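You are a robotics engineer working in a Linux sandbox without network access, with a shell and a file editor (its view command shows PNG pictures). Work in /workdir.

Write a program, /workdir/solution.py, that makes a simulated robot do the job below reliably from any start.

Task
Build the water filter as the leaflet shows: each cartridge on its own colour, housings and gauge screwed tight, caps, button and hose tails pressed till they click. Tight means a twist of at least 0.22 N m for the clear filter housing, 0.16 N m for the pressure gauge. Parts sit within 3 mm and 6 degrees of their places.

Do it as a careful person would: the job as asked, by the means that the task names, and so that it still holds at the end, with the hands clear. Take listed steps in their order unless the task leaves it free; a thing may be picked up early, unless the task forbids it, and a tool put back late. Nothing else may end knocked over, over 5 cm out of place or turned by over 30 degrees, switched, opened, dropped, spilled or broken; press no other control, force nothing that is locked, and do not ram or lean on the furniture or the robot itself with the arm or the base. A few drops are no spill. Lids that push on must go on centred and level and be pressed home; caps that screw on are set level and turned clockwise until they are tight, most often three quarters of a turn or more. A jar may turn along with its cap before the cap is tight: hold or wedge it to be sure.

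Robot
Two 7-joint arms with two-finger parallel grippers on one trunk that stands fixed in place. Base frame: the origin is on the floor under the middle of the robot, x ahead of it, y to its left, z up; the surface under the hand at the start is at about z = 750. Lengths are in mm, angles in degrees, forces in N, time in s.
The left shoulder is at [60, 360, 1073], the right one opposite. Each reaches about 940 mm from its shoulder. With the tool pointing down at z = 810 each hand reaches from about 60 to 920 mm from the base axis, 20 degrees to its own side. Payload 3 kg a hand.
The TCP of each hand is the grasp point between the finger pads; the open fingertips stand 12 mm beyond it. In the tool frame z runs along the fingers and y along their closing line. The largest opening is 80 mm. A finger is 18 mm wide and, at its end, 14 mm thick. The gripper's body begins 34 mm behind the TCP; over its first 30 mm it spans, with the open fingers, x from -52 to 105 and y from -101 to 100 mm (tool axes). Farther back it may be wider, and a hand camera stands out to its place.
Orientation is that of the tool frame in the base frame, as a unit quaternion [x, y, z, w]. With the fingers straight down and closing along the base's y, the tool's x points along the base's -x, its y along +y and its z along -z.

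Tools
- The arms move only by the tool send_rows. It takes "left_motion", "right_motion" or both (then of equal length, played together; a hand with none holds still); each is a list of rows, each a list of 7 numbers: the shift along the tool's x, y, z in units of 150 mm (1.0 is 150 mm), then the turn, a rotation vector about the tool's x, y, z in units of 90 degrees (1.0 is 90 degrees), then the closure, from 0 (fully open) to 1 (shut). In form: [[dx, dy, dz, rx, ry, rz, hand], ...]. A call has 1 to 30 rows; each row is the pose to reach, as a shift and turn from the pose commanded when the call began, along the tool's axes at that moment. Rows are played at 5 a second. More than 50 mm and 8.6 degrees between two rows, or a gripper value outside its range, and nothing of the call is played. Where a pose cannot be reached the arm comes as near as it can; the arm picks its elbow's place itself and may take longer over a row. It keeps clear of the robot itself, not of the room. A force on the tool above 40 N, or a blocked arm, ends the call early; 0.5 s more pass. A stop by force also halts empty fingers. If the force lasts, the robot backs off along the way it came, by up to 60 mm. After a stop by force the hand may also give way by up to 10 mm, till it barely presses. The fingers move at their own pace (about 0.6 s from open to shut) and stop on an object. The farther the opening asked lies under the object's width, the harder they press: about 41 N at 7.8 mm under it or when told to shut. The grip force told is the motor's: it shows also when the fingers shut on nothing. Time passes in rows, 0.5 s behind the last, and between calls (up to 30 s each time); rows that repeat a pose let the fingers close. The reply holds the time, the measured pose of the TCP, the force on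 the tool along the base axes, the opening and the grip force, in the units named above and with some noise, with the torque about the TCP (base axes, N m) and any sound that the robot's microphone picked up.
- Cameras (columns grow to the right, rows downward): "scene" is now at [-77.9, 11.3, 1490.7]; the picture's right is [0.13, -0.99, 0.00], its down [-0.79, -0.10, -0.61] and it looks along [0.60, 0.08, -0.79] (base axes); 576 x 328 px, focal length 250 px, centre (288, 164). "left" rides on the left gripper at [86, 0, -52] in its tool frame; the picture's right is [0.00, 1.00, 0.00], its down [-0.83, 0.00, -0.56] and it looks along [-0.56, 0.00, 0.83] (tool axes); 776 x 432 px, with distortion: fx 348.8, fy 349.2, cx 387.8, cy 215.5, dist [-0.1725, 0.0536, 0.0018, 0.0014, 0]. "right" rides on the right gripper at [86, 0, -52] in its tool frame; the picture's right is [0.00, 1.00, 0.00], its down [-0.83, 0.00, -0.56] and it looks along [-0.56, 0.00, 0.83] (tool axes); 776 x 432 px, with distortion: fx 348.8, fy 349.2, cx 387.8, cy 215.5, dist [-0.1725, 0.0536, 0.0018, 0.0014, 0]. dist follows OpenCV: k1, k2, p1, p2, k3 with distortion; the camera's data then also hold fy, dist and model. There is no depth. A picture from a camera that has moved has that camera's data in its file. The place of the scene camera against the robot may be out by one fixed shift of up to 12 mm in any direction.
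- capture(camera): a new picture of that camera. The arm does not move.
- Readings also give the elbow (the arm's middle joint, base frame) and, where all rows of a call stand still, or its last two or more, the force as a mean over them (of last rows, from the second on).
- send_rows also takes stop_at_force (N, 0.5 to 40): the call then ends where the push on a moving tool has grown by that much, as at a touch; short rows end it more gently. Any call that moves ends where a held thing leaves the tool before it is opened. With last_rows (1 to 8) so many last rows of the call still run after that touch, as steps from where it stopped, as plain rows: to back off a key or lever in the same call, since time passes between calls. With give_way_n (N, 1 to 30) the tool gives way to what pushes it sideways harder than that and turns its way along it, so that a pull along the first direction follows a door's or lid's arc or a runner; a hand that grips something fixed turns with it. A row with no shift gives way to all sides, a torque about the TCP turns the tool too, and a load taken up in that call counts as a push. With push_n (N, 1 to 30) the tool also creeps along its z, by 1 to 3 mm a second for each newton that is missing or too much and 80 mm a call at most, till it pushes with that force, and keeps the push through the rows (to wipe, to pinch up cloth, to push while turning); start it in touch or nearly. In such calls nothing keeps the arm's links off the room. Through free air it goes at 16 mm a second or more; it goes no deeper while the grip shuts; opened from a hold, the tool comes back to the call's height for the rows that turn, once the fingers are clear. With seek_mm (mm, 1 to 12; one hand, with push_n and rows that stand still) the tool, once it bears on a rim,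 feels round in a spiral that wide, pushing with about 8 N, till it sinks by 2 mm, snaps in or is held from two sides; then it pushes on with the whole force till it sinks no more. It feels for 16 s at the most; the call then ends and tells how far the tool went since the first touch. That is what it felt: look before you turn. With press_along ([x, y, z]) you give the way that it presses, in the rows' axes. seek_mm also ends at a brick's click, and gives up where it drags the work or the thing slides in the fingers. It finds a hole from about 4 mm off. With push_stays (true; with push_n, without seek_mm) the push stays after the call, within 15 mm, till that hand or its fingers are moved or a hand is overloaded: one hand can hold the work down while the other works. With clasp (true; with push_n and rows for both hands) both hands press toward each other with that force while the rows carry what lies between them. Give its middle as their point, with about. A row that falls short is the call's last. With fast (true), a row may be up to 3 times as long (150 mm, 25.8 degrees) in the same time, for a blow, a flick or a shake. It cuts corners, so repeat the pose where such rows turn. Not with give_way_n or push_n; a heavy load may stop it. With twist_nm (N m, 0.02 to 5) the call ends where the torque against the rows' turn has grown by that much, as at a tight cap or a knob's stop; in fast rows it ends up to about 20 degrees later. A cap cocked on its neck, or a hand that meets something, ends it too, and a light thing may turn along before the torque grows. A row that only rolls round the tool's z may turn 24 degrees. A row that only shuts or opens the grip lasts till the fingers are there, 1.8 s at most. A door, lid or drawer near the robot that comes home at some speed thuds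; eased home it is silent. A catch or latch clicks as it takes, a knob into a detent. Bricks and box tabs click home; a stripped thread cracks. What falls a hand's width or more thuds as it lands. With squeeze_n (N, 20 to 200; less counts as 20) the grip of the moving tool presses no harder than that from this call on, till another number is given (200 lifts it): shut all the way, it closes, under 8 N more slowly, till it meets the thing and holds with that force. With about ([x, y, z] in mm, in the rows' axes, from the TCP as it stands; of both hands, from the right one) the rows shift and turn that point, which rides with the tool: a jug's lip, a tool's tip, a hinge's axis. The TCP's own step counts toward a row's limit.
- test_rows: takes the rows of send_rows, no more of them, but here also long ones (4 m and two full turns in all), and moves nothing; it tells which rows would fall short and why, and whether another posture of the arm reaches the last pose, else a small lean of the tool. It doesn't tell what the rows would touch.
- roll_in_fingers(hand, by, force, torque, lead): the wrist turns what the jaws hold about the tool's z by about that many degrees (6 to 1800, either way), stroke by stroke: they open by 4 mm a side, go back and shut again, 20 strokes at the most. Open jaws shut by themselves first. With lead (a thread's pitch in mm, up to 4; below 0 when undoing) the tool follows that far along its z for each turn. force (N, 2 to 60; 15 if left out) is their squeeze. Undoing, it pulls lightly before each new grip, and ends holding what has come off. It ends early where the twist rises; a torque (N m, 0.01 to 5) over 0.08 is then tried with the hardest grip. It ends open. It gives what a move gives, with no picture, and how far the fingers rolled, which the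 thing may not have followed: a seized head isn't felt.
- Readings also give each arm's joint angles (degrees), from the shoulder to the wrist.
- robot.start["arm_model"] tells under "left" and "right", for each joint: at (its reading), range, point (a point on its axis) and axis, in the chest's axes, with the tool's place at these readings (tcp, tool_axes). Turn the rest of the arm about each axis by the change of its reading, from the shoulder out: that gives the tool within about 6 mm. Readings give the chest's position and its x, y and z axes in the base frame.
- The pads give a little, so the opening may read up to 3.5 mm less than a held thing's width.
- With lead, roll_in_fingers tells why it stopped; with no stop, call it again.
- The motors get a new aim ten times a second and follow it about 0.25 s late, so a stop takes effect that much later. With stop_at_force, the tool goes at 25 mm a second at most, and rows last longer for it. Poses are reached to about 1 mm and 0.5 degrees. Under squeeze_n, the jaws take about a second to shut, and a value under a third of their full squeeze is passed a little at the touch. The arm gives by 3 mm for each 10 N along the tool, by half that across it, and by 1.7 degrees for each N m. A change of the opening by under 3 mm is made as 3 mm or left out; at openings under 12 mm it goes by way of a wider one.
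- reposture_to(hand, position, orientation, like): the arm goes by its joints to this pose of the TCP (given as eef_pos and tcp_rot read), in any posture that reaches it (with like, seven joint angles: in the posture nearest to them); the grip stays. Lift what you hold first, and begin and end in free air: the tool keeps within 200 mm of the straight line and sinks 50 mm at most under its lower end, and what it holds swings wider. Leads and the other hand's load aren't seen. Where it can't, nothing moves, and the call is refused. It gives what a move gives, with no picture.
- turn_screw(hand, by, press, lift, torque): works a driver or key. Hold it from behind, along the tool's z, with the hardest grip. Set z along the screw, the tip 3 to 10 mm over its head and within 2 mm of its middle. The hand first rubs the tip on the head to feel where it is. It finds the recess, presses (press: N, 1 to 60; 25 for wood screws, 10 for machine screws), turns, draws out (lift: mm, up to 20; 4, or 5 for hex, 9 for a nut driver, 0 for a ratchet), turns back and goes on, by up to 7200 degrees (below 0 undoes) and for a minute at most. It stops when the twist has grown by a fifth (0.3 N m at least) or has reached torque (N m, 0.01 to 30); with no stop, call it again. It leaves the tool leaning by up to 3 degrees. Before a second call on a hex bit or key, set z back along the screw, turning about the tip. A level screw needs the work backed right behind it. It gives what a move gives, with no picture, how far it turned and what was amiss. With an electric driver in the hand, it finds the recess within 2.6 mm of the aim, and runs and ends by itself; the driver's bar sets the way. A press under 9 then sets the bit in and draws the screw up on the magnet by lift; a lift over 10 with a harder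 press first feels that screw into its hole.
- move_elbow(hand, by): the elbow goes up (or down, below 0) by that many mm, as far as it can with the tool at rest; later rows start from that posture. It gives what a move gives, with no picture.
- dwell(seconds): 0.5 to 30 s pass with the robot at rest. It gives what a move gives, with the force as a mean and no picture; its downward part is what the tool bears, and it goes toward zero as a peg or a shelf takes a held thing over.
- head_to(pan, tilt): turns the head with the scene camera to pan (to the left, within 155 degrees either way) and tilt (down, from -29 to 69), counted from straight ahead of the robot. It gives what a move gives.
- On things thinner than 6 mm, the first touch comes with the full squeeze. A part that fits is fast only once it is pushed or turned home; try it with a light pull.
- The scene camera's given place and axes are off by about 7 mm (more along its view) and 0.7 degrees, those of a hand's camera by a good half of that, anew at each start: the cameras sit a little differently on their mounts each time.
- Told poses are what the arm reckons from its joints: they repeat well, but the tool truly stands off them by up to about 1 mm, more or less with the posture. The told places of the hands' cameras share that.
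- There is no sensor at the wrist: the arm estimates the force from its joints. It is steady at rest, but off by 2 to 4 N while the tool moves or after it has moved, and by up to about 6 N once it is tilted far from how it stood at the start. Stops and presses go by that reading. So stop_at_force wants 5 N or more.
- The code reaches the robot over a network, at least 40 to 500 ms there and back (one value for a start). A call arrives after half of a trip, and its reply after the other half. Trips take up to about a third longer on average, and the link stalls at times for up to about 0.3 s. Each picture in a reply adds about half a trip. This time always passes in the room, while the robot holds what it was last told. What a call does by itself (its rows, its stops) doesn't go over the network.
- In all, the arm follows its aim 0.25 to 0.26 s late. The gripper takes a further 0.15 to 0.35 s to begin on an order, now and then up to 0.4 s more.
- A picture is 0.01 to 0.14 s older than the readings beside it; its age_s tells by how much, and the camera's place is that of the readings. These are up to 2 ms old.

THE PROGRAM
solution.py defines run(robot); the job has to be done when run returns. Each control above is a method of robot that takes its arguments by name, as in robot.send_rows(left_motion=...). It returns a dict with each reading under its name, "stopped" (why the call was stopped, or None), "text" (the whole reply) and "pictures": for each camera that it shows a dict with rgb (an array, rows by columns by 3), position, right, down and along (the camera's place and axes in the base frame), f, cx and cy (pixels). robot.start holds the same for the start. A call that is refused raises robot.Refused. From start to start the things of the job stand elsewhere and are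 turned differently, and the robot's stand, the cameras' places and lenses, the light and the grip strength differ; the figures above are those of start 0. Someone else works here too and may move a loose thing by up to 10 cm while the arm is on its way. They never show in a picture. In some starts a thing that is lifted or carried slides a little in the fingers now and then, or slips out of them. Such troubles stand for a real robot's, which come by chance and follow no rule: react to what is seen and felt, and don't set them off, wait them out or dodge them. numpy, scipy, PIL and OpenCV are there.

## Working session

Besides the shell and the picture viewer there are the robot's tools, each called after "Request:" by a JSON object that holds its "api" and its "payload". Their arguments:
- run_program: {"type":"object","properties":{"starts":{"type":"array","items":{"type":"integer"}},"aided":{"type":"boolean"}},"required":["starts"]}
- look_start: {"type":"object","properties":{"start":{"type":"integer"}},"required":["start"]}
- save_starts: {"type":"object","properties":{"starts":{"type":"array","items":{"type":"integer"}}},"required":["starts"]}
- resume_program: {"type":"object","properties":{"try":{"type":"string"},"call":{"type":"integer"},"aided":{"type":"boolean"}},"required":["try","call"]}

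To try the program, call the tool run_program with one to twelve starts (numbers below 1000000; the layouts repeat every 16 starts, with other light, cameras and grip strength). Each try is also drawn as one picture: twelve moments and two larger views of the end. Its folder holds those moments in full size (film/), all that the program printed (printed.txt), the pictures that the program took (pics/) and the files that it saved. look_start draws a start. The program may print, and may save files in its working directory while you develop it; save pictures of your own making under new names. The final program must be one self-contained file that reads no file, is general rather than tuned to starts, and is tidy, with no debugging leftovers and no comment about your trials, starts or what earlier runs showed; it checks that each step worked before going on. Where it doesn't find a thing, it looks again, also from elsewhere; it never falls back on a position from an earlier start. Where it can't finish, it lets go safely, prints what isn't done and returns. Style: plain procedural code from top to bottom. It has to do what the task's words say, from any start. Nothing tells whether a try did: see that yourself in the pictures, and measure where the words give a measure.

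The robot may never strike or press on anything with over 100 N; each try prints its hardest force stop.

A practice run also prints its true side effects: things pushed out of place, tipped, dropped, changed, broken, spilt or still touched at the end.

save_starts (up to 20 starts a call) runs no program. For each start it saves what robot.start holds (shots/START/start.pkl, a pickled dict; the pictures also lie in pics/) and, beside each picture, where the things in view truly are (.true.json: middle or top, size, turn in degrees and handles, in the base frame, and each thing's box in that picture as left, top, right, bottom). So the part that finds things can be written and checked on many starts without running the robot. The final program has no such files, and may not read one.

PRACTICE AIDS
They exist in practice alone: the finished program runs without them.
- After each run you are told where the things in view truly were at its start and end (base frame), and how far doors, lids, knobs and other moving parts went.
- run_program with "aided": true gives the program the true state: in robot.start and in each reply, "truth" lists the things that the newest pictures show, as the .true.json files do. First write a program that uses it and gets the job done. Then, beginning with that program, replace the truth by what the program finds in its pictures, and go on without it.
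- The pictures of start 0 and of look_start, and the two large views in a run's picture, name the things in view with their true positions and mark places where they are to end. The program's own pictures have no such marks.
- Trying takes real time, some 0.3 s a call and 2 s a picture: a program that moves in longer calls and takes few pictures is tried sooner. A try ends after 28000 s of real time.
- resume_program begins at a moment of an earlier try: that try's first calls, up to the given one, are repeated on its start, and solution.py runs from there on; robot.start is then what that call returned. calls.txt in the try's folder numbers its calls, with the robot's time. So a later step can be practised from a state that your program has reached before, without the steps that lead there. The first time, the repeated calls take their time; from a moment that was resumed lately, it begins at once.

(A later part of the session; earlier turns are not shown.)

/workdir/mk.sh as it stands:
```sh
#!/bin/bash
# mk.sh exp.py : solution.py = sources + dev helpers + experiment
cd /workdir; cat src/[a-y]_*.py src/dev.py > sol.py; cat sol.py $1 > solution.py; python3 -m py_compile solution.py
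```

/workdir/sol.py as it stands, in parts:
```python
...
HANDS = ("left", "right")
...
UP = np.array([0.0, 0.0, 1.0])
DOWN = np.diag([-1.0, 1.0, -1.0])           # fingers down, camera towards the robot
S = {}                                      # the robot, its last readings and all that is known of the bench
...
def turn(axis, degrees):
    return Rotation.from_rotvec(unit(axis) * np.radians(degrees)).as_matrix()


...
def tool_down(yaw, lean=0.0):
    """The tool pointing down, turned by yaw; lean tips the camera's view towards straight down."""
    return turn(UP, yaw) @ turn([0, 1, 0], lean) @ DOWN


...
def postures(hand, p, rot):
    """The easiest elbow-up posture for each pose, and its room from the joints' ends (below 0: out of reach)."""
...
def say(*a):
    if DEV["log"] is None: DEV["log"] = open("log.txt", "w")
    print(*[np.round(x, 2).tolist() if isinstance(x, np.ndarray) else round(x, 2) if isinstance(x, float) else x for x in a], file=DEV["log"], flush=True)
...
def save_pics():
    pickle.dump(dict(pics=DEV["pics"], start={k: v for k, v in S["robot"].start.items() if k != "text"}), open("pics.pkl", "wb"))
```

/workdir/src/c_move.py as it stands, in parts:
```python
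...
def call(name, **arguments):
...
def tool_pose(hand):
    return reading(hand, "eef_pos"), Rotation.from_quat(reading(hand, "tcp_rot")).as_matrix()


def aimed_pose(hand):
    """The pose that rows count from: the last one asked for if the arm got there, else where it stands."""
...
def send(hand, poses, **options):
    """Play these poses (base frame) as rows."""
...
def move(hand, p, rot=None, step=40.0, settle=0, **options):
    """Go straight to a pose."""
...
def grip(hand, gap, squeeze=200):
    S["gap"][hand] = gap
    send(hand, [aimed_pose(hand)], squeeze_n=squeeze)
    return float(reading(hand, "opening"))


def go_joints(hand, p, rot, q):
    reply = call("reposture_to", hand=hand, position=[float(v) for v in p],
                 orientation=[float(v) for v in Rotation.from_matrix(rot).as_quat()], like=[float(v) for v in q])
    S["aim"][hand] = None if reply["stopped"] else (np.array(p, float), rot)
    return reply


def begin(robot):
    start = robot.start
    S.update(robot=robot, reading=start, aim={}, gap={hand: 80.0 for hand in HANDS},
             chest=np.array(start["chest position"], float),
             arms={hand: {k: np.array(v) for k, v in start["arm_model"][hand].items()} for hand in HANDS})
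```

```bash
cd /workdir && cat v/truth.txt | head -150; cat mont.py; ls start0/pics pics
```

```text
-- 0 16
   black carbon cartr [601, 307, 810] -173 0 [757, 863]  [33.0, 33.0, 106.0]
   blue filter base   [564, 43, 790] 95 0 [757, 823]  [270.0, 132.0, 66.0]
   brass hose tail    [333, -34, 761] -178 83 [750, 773]  [18.0, 18.0, 36.0]
   brass hose tail    [434, -84, 766] -46 100 [752, 779]  [18.0, 18.0, 36.0]
   clear filter housi [354, 384, 784] -15 90 [752, 816]  [54.0, 54.0, 152.0]
   clear filter housi [374, 119, 784] -124 90 [746, 823]  [54.0, 54.0, 152.0]
   green end cap      [367, -102, 764] 37 0 [757, 771]  [26.0, 26.0, 14.0]
   green end cap      [493, -142, 764] -58 0 [757, 771]  [26.0, 26.0, 14.0]
   green end cap      [663, -138, 757] 153 0 [750, 764]  [26.0, 26.0, 14.0]
   orange resin cartr [418, 19, 810] 58 0 [757, 863]  [33.0, 33.0, 106.0]
   pressure gauge     [337, -332, 766] 172 57 [738, 795]  [38.0, 38.0, 29.0]
   red sealing ring   [398, -250, 772] -90 0 [769, 774]  [56.0, 56.0, 5.0]
   red sealing ring   [490, -250, 772] -90 0 [769, 774]  [56.0, 56.0, 5.0]
   red sealing ring   [582, -250, 772] -90 0 [769, 774]  [56.0, 56.0, 5.0]
   white sediment car [423, 427, 810] 132 0 [757, 863]  [33.0, 33.0, 106.0]
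   yellow air vent bu [386, 319, 766] 132 0 [757, 774]  [20.0, 20.0, 17.0]
-- 1 16
   black carbon cartr [701, 192, 810] 42 0 [757, 863]  [33.0, 33.0, 106.0]
   blue filter base   [698, 3, 789] 87 2 [754, 824]  [270.0, 132.0, 66.0]
   brass hose tail    [503, 10, 766] 149 100 [752, 779]  [18.0, 18.0, 36.0]
   brass hose tail    [580, 72, 766] 59 100 [752, 779]  [18.0, 18.0, 36.0]
   clear filter housi [469, 345, 783] -10 85 [747, 820]  [54.0, 54.0, 152.0]
   clear filter housi [583, 326, 784] 104 90 [752, 816]  [54.0, 54.0, 152.0]
   green end cap      [436, 78, 763] 64 32 [747, 778]  [26.0, 26.0, 14.0]
   green end cap      [587, -209, 764] 21 0 [757, 771]  [26.0, 26.0, 14.0]
   green end cap      [692, -191, 764] -113 0 [757, 771]  [26.0, 26.0, 14.0]
   orange resin cartr [449, 211, 810] 144 0 [757, 863]  [33.0, 33.0, 106.0]
   pressure gauge     [506, -74, 772] 164 0 [757, 786]  [38.0, 38.0, 29.0]
   red sealing ring   [486, -343, 772] -91 0 [769, 774]  [56.0, 56.0, 5.0]
   red sealing ring   [578, -345, 772] -91 0 [769, 774]  [56.0, 56.0, 5.0]
   red sealing ring   [670, -347, 772] -91 0 [769, 774]  [56.0, 56.0, 5.0]
   white sediment car [571, 193, 810] -9 0 [757, 863]  [33.0, 33.0, 106.0]
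   yellow air vent bu [519, -194, 766] -16 0 [757, 774]  [20.0, 20.0, 17.0]
-- 2 16
   black carbon cartr [653, 174, 803] 50 0 [750, 856]  
   blue filter base   [525, 12, 790] -91 0 [757, 823]  
   brass hose tail    [358, 280, 766] 53 100 [752, 779]  
   brass hose tail    [417, -134, 766] 47 100 [752, 779]  
   clear filter housi [362, 72, 784] 55 90 [752, 817]  
   clear filter housi [455, 357, 784] -17 90 [752, 817]  
   clear filter housi [580, 422, 782] 143 86 [747, 817]  
   green end cap      [336, -21, 763] 94 35 [749, 777]  
   green end cap      [443, -177, 764] 54 0 [757, 771]  
   green end cap      [660, -205, 757] -16 0 [750, 764]  
   orange resin cartr [540, 202, 810] 25 0 [757, 863]  
   pressure gauge     [414, -57, 772] -146 0 [757, 786]  
   red sealing ring   [390, -296, 772] -91 0 [769, 774]  
   red sealing ring   [482, -297, 772] -91 0 [769, 774]  
   red sealing ring   [574, -298, 772] -91 0 [769, 774]  
   white sediment car [539, 351, 810] -83 0 [757, 863]  
-- 3 16
   black carbon cartr [640, 255, 810] -176 0 [757, 863]  
   blue filter base   [528, 74, 790] -91 0 [757, 823]  
   brass hose tail    [386, 25, 766] 116 100 [752, 779]  
   brass hose tail    [433, 74, 766] 148 100 [752, 779]  
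   clear filter housi [371, 317, 785] 33 90 [749, 820]  
   clear filter housi [500, 378, 784] 82 90 [746, 822]  
   green end cap      [364, -193, 764] -124 0 [757, 771]  
   green end cap      [419, -60, 764] 6 0 [757, 771]  
   green end cap      [721, -228, 757] 158 0 [750, 764]  
   orange resin cartr [413, 143, 810] -113 0 [757, 863]  
   pressure gauge     [331, -106, 764] -96 0 [750, 779]  
   red sealing ring   [405, -297, 772] -90 0 [769, 774]  
   red sealing ring   [497, -298, 772] -90 0 [769, 774]  
   red sealing ring   [589, -298, 772] -90 0 [769, 774]  
   white sediment car [533, 250, 810] -88 0 [757, 863]  
   yellow air vent bu [366, 201, 766] 100 0 [757, 774]  
-- 4 16
   black carbon cartr [703, 412, 767] -84 90 [743, 790]  
   blue filter base   [530, 110, 790] -90 0 [757, 823]  
   brass hose tail    [405, 115, 766] 29 100 [752, 779]  
   brass hose tail    [461, -53, 766] -86 100 [752, 779]  
   clear filter housi [325, 219, 781] -127 99 [737, 825]  
   clear filter housi [327, 614, 777] -79 90 [744, 809]  
   clear filter housi [597, 467, 784] -105 90 [752, 816]  
   green end cap      [332, -16, 757] 157 0 [750, 764]  
   green end cap      [413, -55, 764] -162 0 [757, 771]  
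   green end cap      [668, -181, 757] -5 0 [750, 764]  
   orange resin cartr [407, 9, 810] -169 0 [757, 863]  
   pressure gauge     [351, 78, 772] -135 0 [757, 786]  
   red sealing ring   [398, -200, 772] -90 0 [769, 774]  
   red sealing ring   [490, -200, 772] -90 0 [769, 774]  
   red sealing ring   [582, -200, 772] -90 0 [769, 774]  
   white sediment car [497, 548, 766] -5 90 [746, 786]  
-- 5 16
   black carbon cartr [565, 258, 810] -7 0 [757, 863]  
   blue filter base   [481, 51, 790] -78 0 [757, 823]  
   brass hose tail    [330, 189, 766] -82 100 [752, 779]  
   brass hose tail    [333, 117, 766] -98 100 [752, 779]  
   clear filter housi [322, 340, 784] 12 90 [752, 817]  
   clear filter housi [431, 403, 783] 40 97 [742, 824]  
   green end cap      [329, -134, 764] -172 0 [757, 771]  
   green end cap      [467, -149, 764] 166 0 [757, 771]  
   green end cap      [597, -200, 762] 164 26 [749, 775]  
   orange resin cartr [398, 268, 810] -13 0 [757, 863]  
   pressure gauge     [380, -151, 772] 86 0 [757, 786]  
   red sealing ring   [353, -289, 772] -90 0 [769, 774]  
   red sealing ring   [445, -290, 772] -90 0 [769, 774]  
   red sealing ring   [537, -290, 772] -90 0 [769, 774]  
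   white sediment car [450, 255, 810] 104 0 [757, 863]  
   yellow air vent bu [330, -6, 766] 113 0 [757, 774]  
-- 6 16
   black carbon cartr [803, 290, 803] -12 0 [750, 856]  
   blue filter base   [680, 60, 790] -90 0 [757, 823]  
   brass hose tail    [512, 204, 766] -18 100 [752, 779]  
   brass hose tail    [605, -140, 766] -17 100 [752, 779]  
   clear filter housi [536, 134, 785] -55 90 [755, 814]  
   clear filter housi [641, 265, 833] -173 0 [757, 909]  
   green end cap      [552, -8, 764] -151 0 [757, 771]  
   green end cap      [572, -85, 764] 38 0 [757, 771]  
   green end cap      [716, -118, 764] -79 0 [757, 771]  
   orange resin cartr [558, 305, 810] -145 0 [757, 863]  
   pressure gauge     [532, 52, 772] 72 0 [757, 786]  
   red sealing ring   [548, -250, 772] -90 0 [769, 774]  
   red sealing ring   [640, -250, 772] -90 0 [769, 774]  
   red sealing ring   [732, -250, 772] -90 0 [769, 774]  
   white sediment car [565, 217, 810] 163 0 [757, 863]  
   yellow air vent bu [485, -118, 762] 35 29 [748, 776]  
-- 7 16
   black carbon cartr [613, 224, 810] -163 0 [757, 863]  
   blue filter base   [530, 10, 790] -90 0 [757, 823]  
   brass hose tail    [360, 256, 766] -177 101 [753, 778]  
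   brass hose tail    [418, 214, 766] -45 100 [752, 779]  
   clear filter housi [396, 393, 783] 36 96 [742, 824]  
   clear filter housi [411, 79, 785] -152 90 [755, 814]  
   green end cap      [372, -96, 764] -49 0 [757, 771]  
   green end cap      [508, -154, 764] 71 0 [757, 771]  
   green end cap      [663, -236, 757] 101 0 [750, 764]  
   orange resin cartr [503, 294, 810] -145 0 [757, 863]  
   pressure gauge     [415, -9, 772] 50 0 [757, 786]  
   red sealing ring   [398, -300, 772] -90 0 [769, 774]  
   red sealing ring   [490, -300, 772] -90 0 [769, 774]  
   red sealing ring   [582, -300, 772] -90 0 [769, 774]  
   white sediment car [541, 197, 810] 154 0 [757, 863]  
   yellow air vent bu [326, 83, 760] -84 90 [748, 772]  
-- 8 16
   black carbon cartr [560, 219, 810] 169 0 [757, 863]  
   blue filter base   [525, 36, 790] -104 0 [757, 823]  
   brass hose tail    [335, 345, 761] -164 83 [749, 773]  
   clear filter housi [331, 195, 782] -126 99 [739, 826]  
   clear filter housi [499, 345, 785] -32 90 [746, 823]  
   clear filter housi [677, 390, 777] 93 90 [750, 804]  
   filter parts board [490, 60, 761] -90 0 [750, 772]  
   green end cap      [330, -27, 757] 73 0 [750, 764]  
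   green end cap      [340, -152, 763] 33 33 [747, 778]  
   green end cap      [664, -227, 757] -105 0 [750, 764]  
   orange resin cartr [401, 355, 810] 54 0 [757, 863]  
   pressure gauge     [499, 254, 772] 143 0 [757, 786]  
   red sealing ring   [398, -250, 772] -90 0 [769, 774]  
import sys,cv2,numpy as np
# mont.py out cols scale rot files...
out,cols,sc,rot=sys.argv[1],int(sys.argv[2]),float(sys.argv[3]),int(sys.argv[4])
ims=[]
for f in sys.argv[5:]:
    im=cv2.imread(f)
    if rot: im=im[::-1,::-1].copy()
    im=cv2.resize(im,None,fx=sc,fy=sc,interpolation=cv2.INTER_CUBIC if sc>1 else cv2.INTER_AREA)
    cv2.putText(im,f.split('/')[-1],(5,15),0,.5,(0,255,255),1)
    ims.append(im)
H=max(i.shape[0] for i in ims);W=max(i.shape[1] for i in ims)
ims=[cv2.copyMakeBorder(i,0,H-i.shape[0],0,W-i.shape[1],0) for i in ims]
while len(ims)%cols: ims.append(np.zeros_like(ims[0]))
cv2.imwrite(out,np.vstack([np.hstack(ims[i:i+cols]) for i in range(0,len(ims),cols)]))
pics:

start0/pics:
000_left.json
000_left.png
000_right.json
000_right.png
000_scene.json
000_scene.png
```

View /workdir/v/a.png

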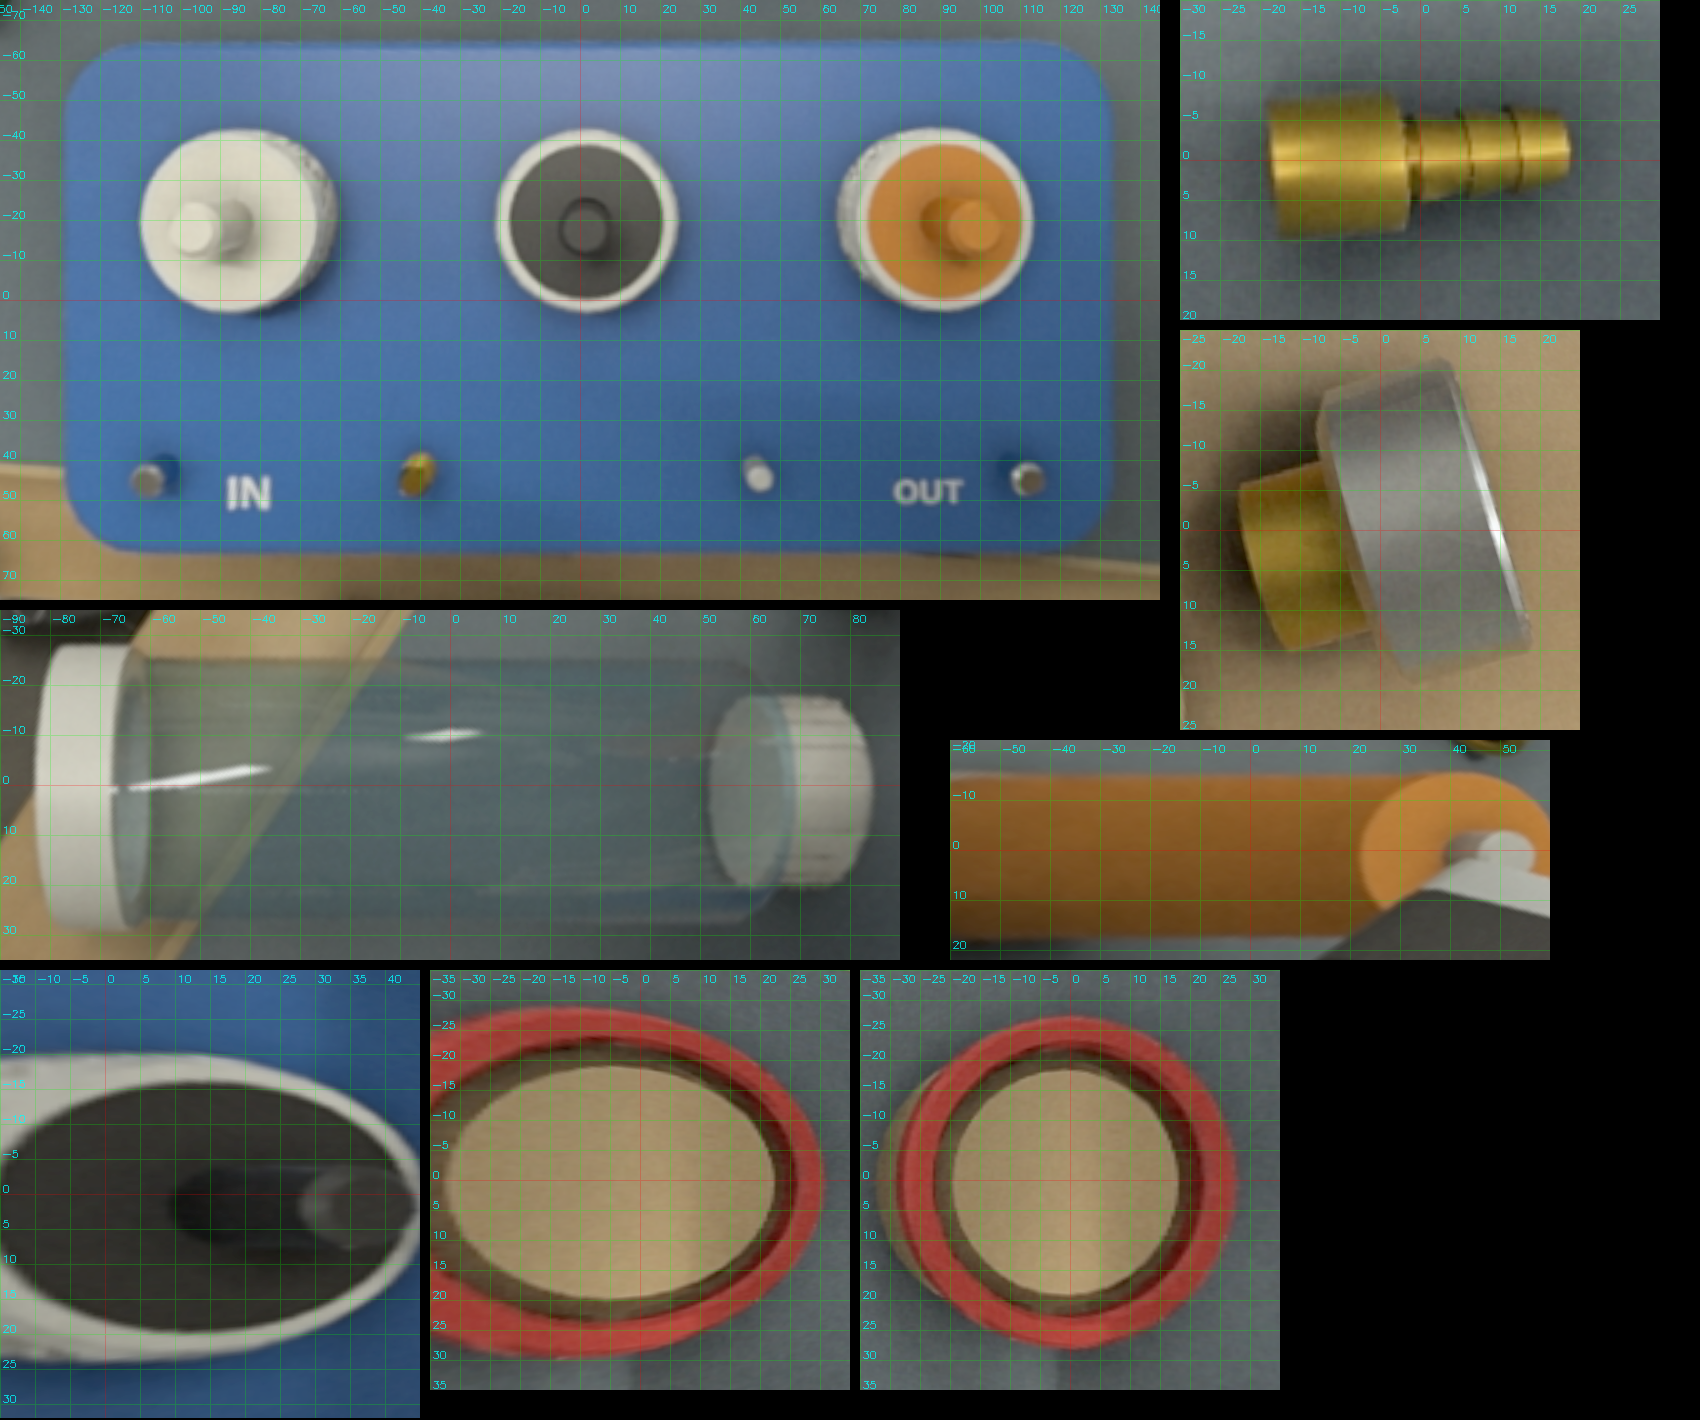

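```bash
cd /workdir && python3 mont.py v/b.png 1 2.5 0 start0/pics/000_scene.png; ls runs/006_start48 runs/006_start48/pics; sed -n 150,300p v/truth.txt | cut -c1-70
```

```text
runs/006_start48:
calls.txt
film
film.png
log.txt
pics
pics.pkl
printed.txt
solution.py

runs/006_start48/pics:
000_left.json
000_left.png
000_right.json
000_right.png
000_scene.json
000_scene.png
003_scene.json
003_scene.png
005_left.json
005_left.png
008_left.json
008_left.png
010_left.json
010_left.png
013_left.json
013_left.png
015_left.json
015_left.png
017_left.json
017_left.png
022_right.json
022_right.png
025_right.json
025_right.png
027_right.json
027_right.png
030_right.json
030_right.png
032_right.json
032_right.png
034_right.json
034_right.png
   red sealing ring   [398, -250, 772] -90 0 [769, 774]  
   red sealing ring   [490, -250, 772] -90 0 [769, 774]  
   red sealing ring   [582, -250, 772] -90 0 [769, 774]  
   white sediment car [370, 106, 810] -156 0 [757, 863]  
-- 9 16
   black carbon cartr [616, 292, 810] 164 0 [757, 863]  
   blue filter base   [530, 110, 790] -90 0 [757, 823]  
   brass hose tail    [377, 252, 766] -57 100 [752, 779]  
   brass hose tail    [388, -40, 766] -135 100 [752, 779]  
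   clear filter housi [401, 400, 785] 79 90 [753, 816]  
   clear filter housi [495, 288, 833] 86 0 [757, 909]  
   green end cap      [335, -53, 761] -160 22 [748, 774]  
   green end cap      [432, -62, 764] -78 0 [757, 771]  
   green end cap      [609, -89, 764] 135 0 [757, 771]  
   orange resin cartr [422, 277, 810] -17 0 [757, 863]  
   pressure gauge     [377, 111, 772] -34 0 [757, 786]  
   red sealing ring   [398, -200, 772] -90 0 [769, 774]  
   red sealing ring   [490, -200, 772] -90 0 [769, 774]  
   red sealing ring   [582, -200, 772] -90 0 [769, 774]  
   white sediment car [398, 203, 810] -95 0 [757, 863]  
   yellow air vent bu [352, 175, 766] -31 0 [757, 774]  
-- 10 16
   black carbon cartr [730, 309, 810] 72 0 [757, 863]  
   blue filter base   [656, 37, 790] -92 0 [757, 823]  
   brass hose tail    [432, -214, 762] 179 113 [746, 778]  
   brass hose tail    [504, 147, 766] -58 100 [752, 779]  
   clear filter housi [477, 357, 785] 6 90 [751, 818]  
   clear filter housi [616, 339, 785] 16 90 [750, 819]  
   green end cap      [515, 195, 764] -22 0 [757, 771]  
   green end cap      [559, -142, 764] 92 0 [757, 771]  
   green end cap      [746, -160, 761] 61 20 [748, 774]  
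   orange resin cartr [457, -14, 810] 32 0 [757, 863]  
   pressure gauge     [467, -111, 772] 123 0 [757, 786]  
   red sealing ring   [498, -250, 772] -90 0 [769, 774]  
   red sealing ring   [590, -250, 772] -90 0 [769, 774]  
   red sealing ring   [682, -250, 772] -90 0 [769, 774]  
   white sediment car [528, 486, 766] 0 90 [746, 786]  
   yellow air vent bu [553, 255, 766] 176 0 [757, 774]  
-- 11 16
   black carbon cartr [611, 74, 810] 59 0 [757, 863]  
   blue filter base   [581, -100, 790] 91 0 [757, 823]  
   brass hose tail    [341, -162, 761] -138 109 [743, 778]  
   brass hose tail    [381, -21, 766] -137 100 [752, 779]  
   clear filter housi [397, 198, 784] 26 90 [753, 816]  
   clear filter housi [495, 234, 784] -62 90 [752, 817]  
   green end cap      [336, -201, 757] 58 0 [750, 764]  
   green end cap      [497, -273, 764] -11 0 [757, 771]  
   green end cap      [637, -289, 764] 58 0 [757, 771]  
   orange resin cartr [510, 132, 810] 42 0 [757, 863]  
   pressure gauge     [411, 37, 772] -173 0 [757, 786]  
   red sealing ring   [406, -412, 772] -91 0 [769, 774]  
   red sealing ring   [498, -413, 772] -91 0 [769, 774]  
   red sealing ring   [590, -415, 772] -91 0 [769, 774]  
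   white sediment car [421, -181, 810] 84 0 [757, 863]  
   yellow air vent bu [362, -111, 766] 130 0 [757, 774]  
-- 12 16
   black carbon cartr [632, 188, 810] -79 0 [757, 863]  
   blue filter base   [537, 19, 790] -89 0 [757, 823]  
   brass hose tail    [417, 154, 766] -47 100 [752, 779]  
   brass hose tail    [458, 204, 766] -68 100 [752, 779]  
   clear filter housi [367, 41, 784] -146 90 [752, 817]  
   clear filter housi [414, 356, 784] -99 90 [746, 823]  
   clear filter housi [617, 276, 784] -78 90 [746, 823]  
   green end cap      [367, -145, 764] -115 0 [757, 771]  
   green end cap      [404, -193, 764] 146 0 [757, 771]  
   green end cap      [605, -178, 764] -165 0 [757, 771]  
   orange resin cartr [499, 206, 810] 1 0 [757, 863]  
   pressure gauge     [332, -220, 764] -3 0 [750, 779]  
   red sealing ring   [410, -294, 772] -89 0 [769, 774]  
   red sealing ring   [502, -292, 772] -89 0 [769, 774]  
   red sealing ring   [594, -290, 772] -89 0 [769, 774]  
   white sediment car [512, 256, 810] -178 0 [757, 863]  
-- 13 16
   black carbon cartr [497, 395, 767] 179 90 [744, 789]  
   blue filter base   [499, -47, 790] -73 0 [757, 823]  
   brass hose tail    [293, 214, 764] -174 120 [744, 783]  
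   brass hose tail    [333, 22, 766] 57 100 [752, 779]  
   clear filter housi [310, 286, 784] 55 90 [752, 817]  
   clear filter housi [347, 104, 784] 101 90 [752, 817]  
   green end cap      [280, -38, 757] -143 0 [750, 764]  
   green end cap      [487, -228, 764] 119 0 [757, 771]  
   green end cap      [610, -251, 757] 158 0 [750, 764]  
   orange resin cartr [314, -109, 810] 37 0 [757, 863]  
   pressure gauge     [412, -229, 772] -7 0 [757, 786]  
   red sealing ring   [348, -350, 772] -90 0 [769, 774]  
   red sealing ring   [440, -350, 772] -90 0 [769, 774]  
   red sealing ring   [532, -350, 772] -90 0 [769, 774]  
   white sediment car [398, 217, 810] 180 0 [757, 863]  
   yellow air vent bu [358, -196, 766] -120 0 [757, 774]  
-- 14 16
   black carbon cartr [607, 210, 803] 68 0 [750, 856]  
   blue filter base   [480, 60, 790] -90 0 [757, 823]  
   brass hose tail    [308, 88, 766] 29 100 [754, 778]  
   brass hose tail    [451, 473, 758] -120 100 [746, 771]  
   clear filter housi [308, 308, 785] -27 90 [757, 812]  
   clear filter housi [465, 343, 785] -28 90 [757, 812]  
   green end cap      [290, -108, 763] 105 34 [748, 778]  
   green end cap      [299, -166, 764] 44 0 [757, 771]  
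   green end cap      [563, -133, 764] 128 0 [757, 771]  
   orange resin cartr [383, 268, 810] 13 0 [757, 863]  
   pressure gauge     [343, 205, 772] 28 0 [757, 786]  
   red sealing ring   [348, -250, 772] -90 0 [769, 774]  
   red sealing ring   [440, -250, 772] -90 0 [769, 774]  
   red sealing ring   [532, -250, 772] -90 0 [769, 774]  
   white sediment car [440, 272, 810] -90 0 [757, 863]  
   yellow air vent bu [374, 47, 766] 90 0 [757, 774]  
-- 15 16
   black carbon cartr [553, 160, 810] 22 0 [757, 863]  
   blue filter base   [528, -99, 790] -1 0 [757, 823]  
   brass hose tail    [409, 88, 766] -65 100 [752, 779]  
   brass hose tail    [425, 214, 766] -18 100 [752, 779]  
   clear filter housi [356, 266, 784] -60 90 [752, 816]  
   clear filter housi [453, 275, 833] -179 0 [757, 909]  
   green end cap      [373, -222, 764] -168 0 [757, 771]  
   green end cap      [484, -244, 764] -171 0 [757, 771]  
   green end cap      [654, -385, 757] 56 0 [750, 764]  
   orange resin cartr [527, 255, 810] -168 0 [757, 863]  
   pressure gauge     [345, 191, 772] -115 0 [757, 787]  
   red sealing ring   [392, -388, 772] -90 0 [769, 774]  
   red sealing ring   [484, -388, 772] -90 0 [769, 774]  
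   red sealing ring   [576, -389, 772] -90 0 [769, 774]  
   white sediment car [349, 15, 810] 104 0 [757, 863]  
   yellow air vent bu [526, -269, 766] 68 0 [757, 774]  
```

View /workdir/v/b.png

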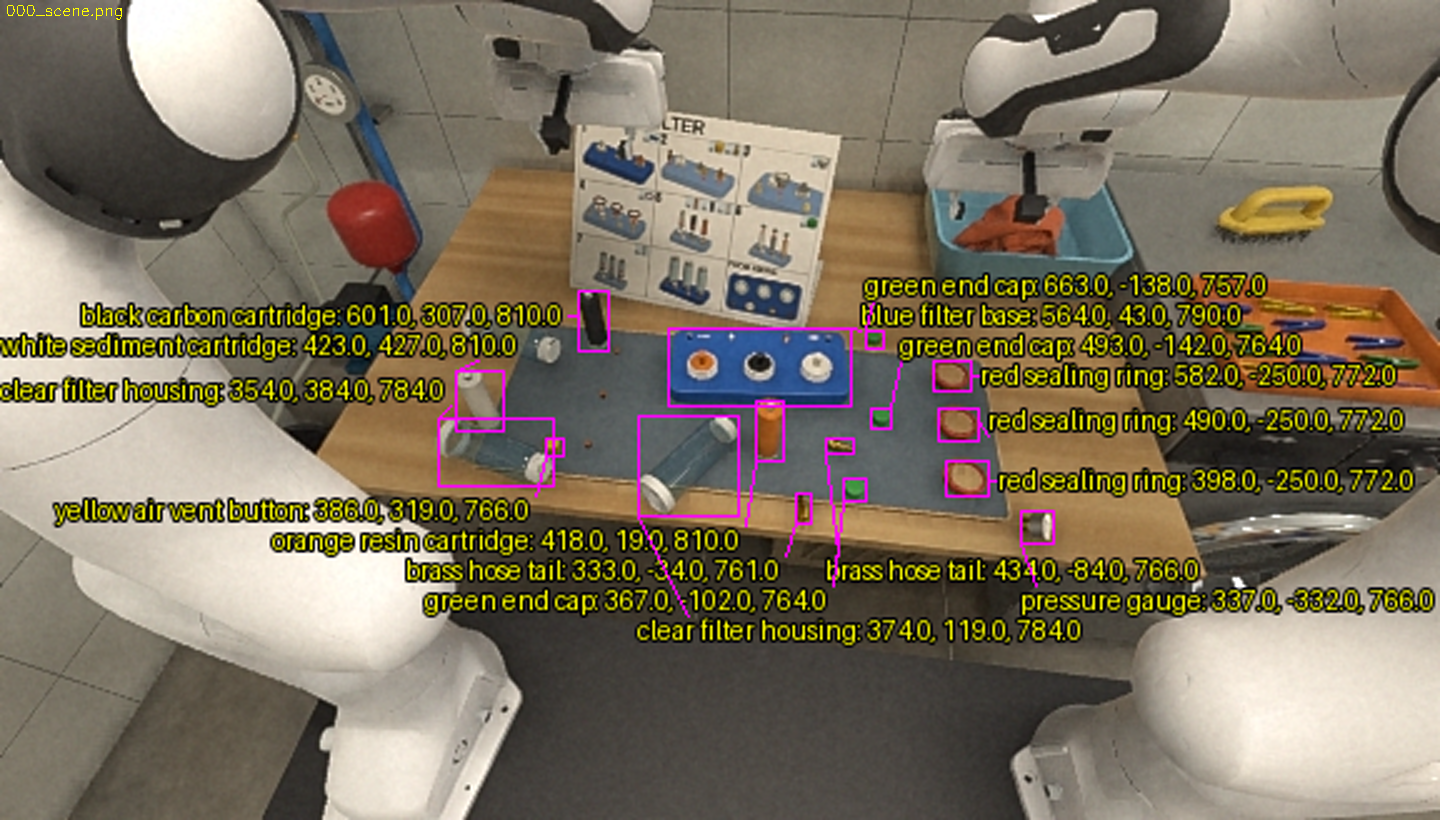

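```bash
cd /workdir && python3 - <<'E'
import re
s=open('src/c_move.py').read()
s=s.replace('''aim={}, gap={hand: 80.0 for hand in HANDS},
''','''aim={}, gap={hand: 80.0 for hand in HANDS}, fix={}, mount={},
''')
s+='''    for hand in HANDS:
        picture, (p, rot) = start["pictures"][hand], tool_pose(hand)
        S["mount"][hand] = (rot.T @ (np.array(picture["position"]) - p),
                            rot.T @ np.array([picture[k] for k in ("right", "down", "along")]).T)
'''
open('src/c_move.py','w').write(s)
E
cat > e2.py <<'E'
def goto(h,p,R):
    q,m=postures(h,p,R)
    if m[0]<2: say('unreach',h,p,m[0]); return False
    go_joints(h,np.array(p,float),R,q[0]); return True
def tr(name,near=None,cam='scene'):
    r=call('capture',camera=cam)
    L=[t for t in r['truth'] if name in t['name']]
    if near is not None: L.sort(key=lambda t:np.linalg.norm(np.array(t['centre'][:2])-near[:2]))
    say('truth',[(t['name'],t['centre'],t['yaw'],t.get('tilt')) for t in r['truth'] if name in t['name'] or 'base' in t['name']])
    return L[0] if L else None
def pick(h,p,yaw,gap,sq=200):
    R=tool_down(yaw); p=np.array(p,float)
    q=aimed_pose(h)[0]; move(h,[q[0],q[1],930]); 
    S['gap'][h]=gap
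    move(h,[p[0],p[1],930],R); move(h,p+[0,0,25]); move(h,p,step=15,settle=1)
    grip(h,0,sq); move(h,p+[0,0,15],step=10); move(h,[p[0],p[1],930+ (p[2]-770)]); call('capture',camera=h)
def over(h,p,yaw):
    q=aimed_pose(h)[0]
    move(h,[p[0],p[1],q[2]],tool_down(yaw)); move(h,p,settle=2); call('capture',camera=h)
def still(h,n=2,**o): return send(h,[aimed_pose(h)]*n,**o)
def run(robot):
    begin(robot); T=robot.start['truth']
    b=[t for t in T if 'base' in t['name']][0]; Rb=turn(UP,b['yaw']); pb=np.array(b['centre'])-[0,0,33.]
    at=lambda xy,z: pb+Rb@[xy[0],xy[1],z]
    goto('left',[300,520,1120],DOWN); h='right'; goto(h,[400,-100,1000],DOWN)
    pick(h,[330,-6,771],0,40)
    over(h,at(PEGS['button'],PEG_TOP+14+3),12)
    still(h,2,push_n=15,seek_mm=4); call('capture',camera=h)
    still(h,5,push_n=28); tr('button',cam=h)
    move(h,aimed_pose(h)[0]+[0,0,4],step=1,stop_at_force=6)
    grip(h,40); move(h,aimed_pose(h)[0]+[0,0,80]); tr('button',cam=h)
    pick(h,[380,-151,782],0,60)
    over(h,at(PEGS['gauge'],PEG_TOP+25+3),12)
    still(h,2,push_n=8,seek_mm=4); tr('gauge',cam=h)
    call('roll_in_fingers',hand=h,by=720,force=25,torque=0.22,lead=2); S['aim'][h]=None; tr('gauge',cam=h)
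    grip(h,60); move(h,aimed_pose(h)[0]+[0,0,80]); tr('gauge',cam=h)
    pick(h,[445,-290,779],0,75,20)
    over(h,at(BOSSES['orange'],BOSS_TOP+10+3),12)
    move(h,at(BOSSES['orange'],SLAB+13),step=3,stop_at_force=8); tr('ring',cam=h)
    grip(h,70); move(h,aimed_pose(h)[0]+[0,0,80]); tr('ring',cam=h)
    goto(h,[300,-520,1120],DOWN); h='left'; goto(h,[500,300,1050],DOWN)
    pick(h,[565,258,845],0,60)
    over(h,at(BOSSES['black'],SPIGOT_TOP+88+3),12)
    still(h,2,push_n=12,seek_mm=4); tr('black',cam=h)
    still(h,5,push_n=25); tr('black',cam=h)
    grip(h,60); move(h,aimed_pose(h)[0]+[0,0,80]); tr('black',cam=h)
    goto(h,[300,520,1120],DOWN); h='right'; goto(h,[400,-200,1000],DOWN)
    pick(h,[467,-149,771],0,50)
    move(h,aimed_pose(h)[0]+[0,0,40])
    over(h,at(BOSSES['black'],BOSS_TOP+106+14+3),12)
    still(h,2,push_n=15,seek_mm=4); tr('cap',cam=h)
    still(h,5,push_n=28); tr('cap',cam=h)
    grip(h,60); move(h,aimed_pose(h)[0]+[0,0,80]); tr('cap',cam=h)
    save_pics()
E
./mk.sh e2.py
```

```text
(no output)
```

Request:
{"api": "run_program", "payload": {"starts": [5], "aided": true}}

```text
start 5: the program ran to its end; ended at 212 s after 96 calls; force stops 2, the hardest at 41 N; side effects: none; picture: runs/007_start5/film.png
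truly, at the start (base frame, mm): blue filter base middle [481.0, 51.0, 790.0], turned -78.0 degrees; red sealing ring middle [353.0, -289.0, 772.0], turned -90.0 degrees; white sediment cartridge middle [450.0, 255.0, 810.0], turned 104.0 degrees; red sealing ring middle [445.0, -290.0, 772.0], turned -90.0 degrees; black carbon cartridge middle [565.0, 258.0, 810.0], turned -7.0 degrees; red sealing ring middle [537.0, -290.0, 772.0], turned -90.0 degrees; orange resin cartridge middle [398.0, 268.0, 810.0], turned -13.0 degrees; brass hose tail middle [330.0, 189.0, 766.0], turned -82.0 degrees; brass hose tail middle [333.0, 117.0, 766.0], turned -98.0 degrees; yellow air vent button middle [330.0, -6.0, 766.0], turned 113.0 degrees; pressure gauge middle [380.0, -151.0, 772.0], turned 86.0 degrees; green end cap middle [329.0, -134.0, 764.0], turned -172.0 degrees; green end cap middle [467.0, -149.0, 764.0], turned 166.0 degrees; green end cap middle [597.0, -200.0, 762.0], turned 164.0 degrees; clear filter housing middle [322.0, 340.0, 784.0], turned 12.0 degrees; clear filter housing middle [431.0, 403.0, 783.0], turned 40.0 degrees
truly, at the end (base frame, mm): blue filter base middle [475.0, 49.0, 790.0], turned -75.0 degrees; red sealing ring middle [353.0, -289.0, 772.0], turned -90.0 degrees; white sediment cartridge middle [450.0, 255.0, 810.0], turned 104.0 degrees; red sealing ring middle [444.0, -291.0, 772.0], turned -91.0 degrees; black carbon cartridge middle [496.0, 55.0, 856.0], turned 4.0 degrees; red sealing ring middle [537.0, -290.0, 772.0], turned -90.0 degrees; orange resin cartridge middle [398.0, 269.0, 810.0], turned -13.0 degrees; brass hose tail middle [331.0, 190.0, 766.0], turned -82.0 degrees; brass hose tail middle [333.0,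 117.0, 766.0], turned -98.0 degrees; yellow air vent button middle [445.0, -3.0, 796.0], turned 127.0 degrees; pressure gauge middle [423.0, 79.0, 805.0], turned 97.0 degrees; green end cap middle [329.0, -134.0, 764.0], turned -172.0 degrees; green end cap middle [410.0, -120.0, 764.0], turned 158.0 degrees; green end cap middle [597.0, -200.0, 762.0], turned 163.0 degrees; clear filter housing middle [322.0, 340.0, 784.0], turned 12.0 degrees; clear filter housing middle [432.0, 403.0, 783.0], turned 40.0 degrees
```

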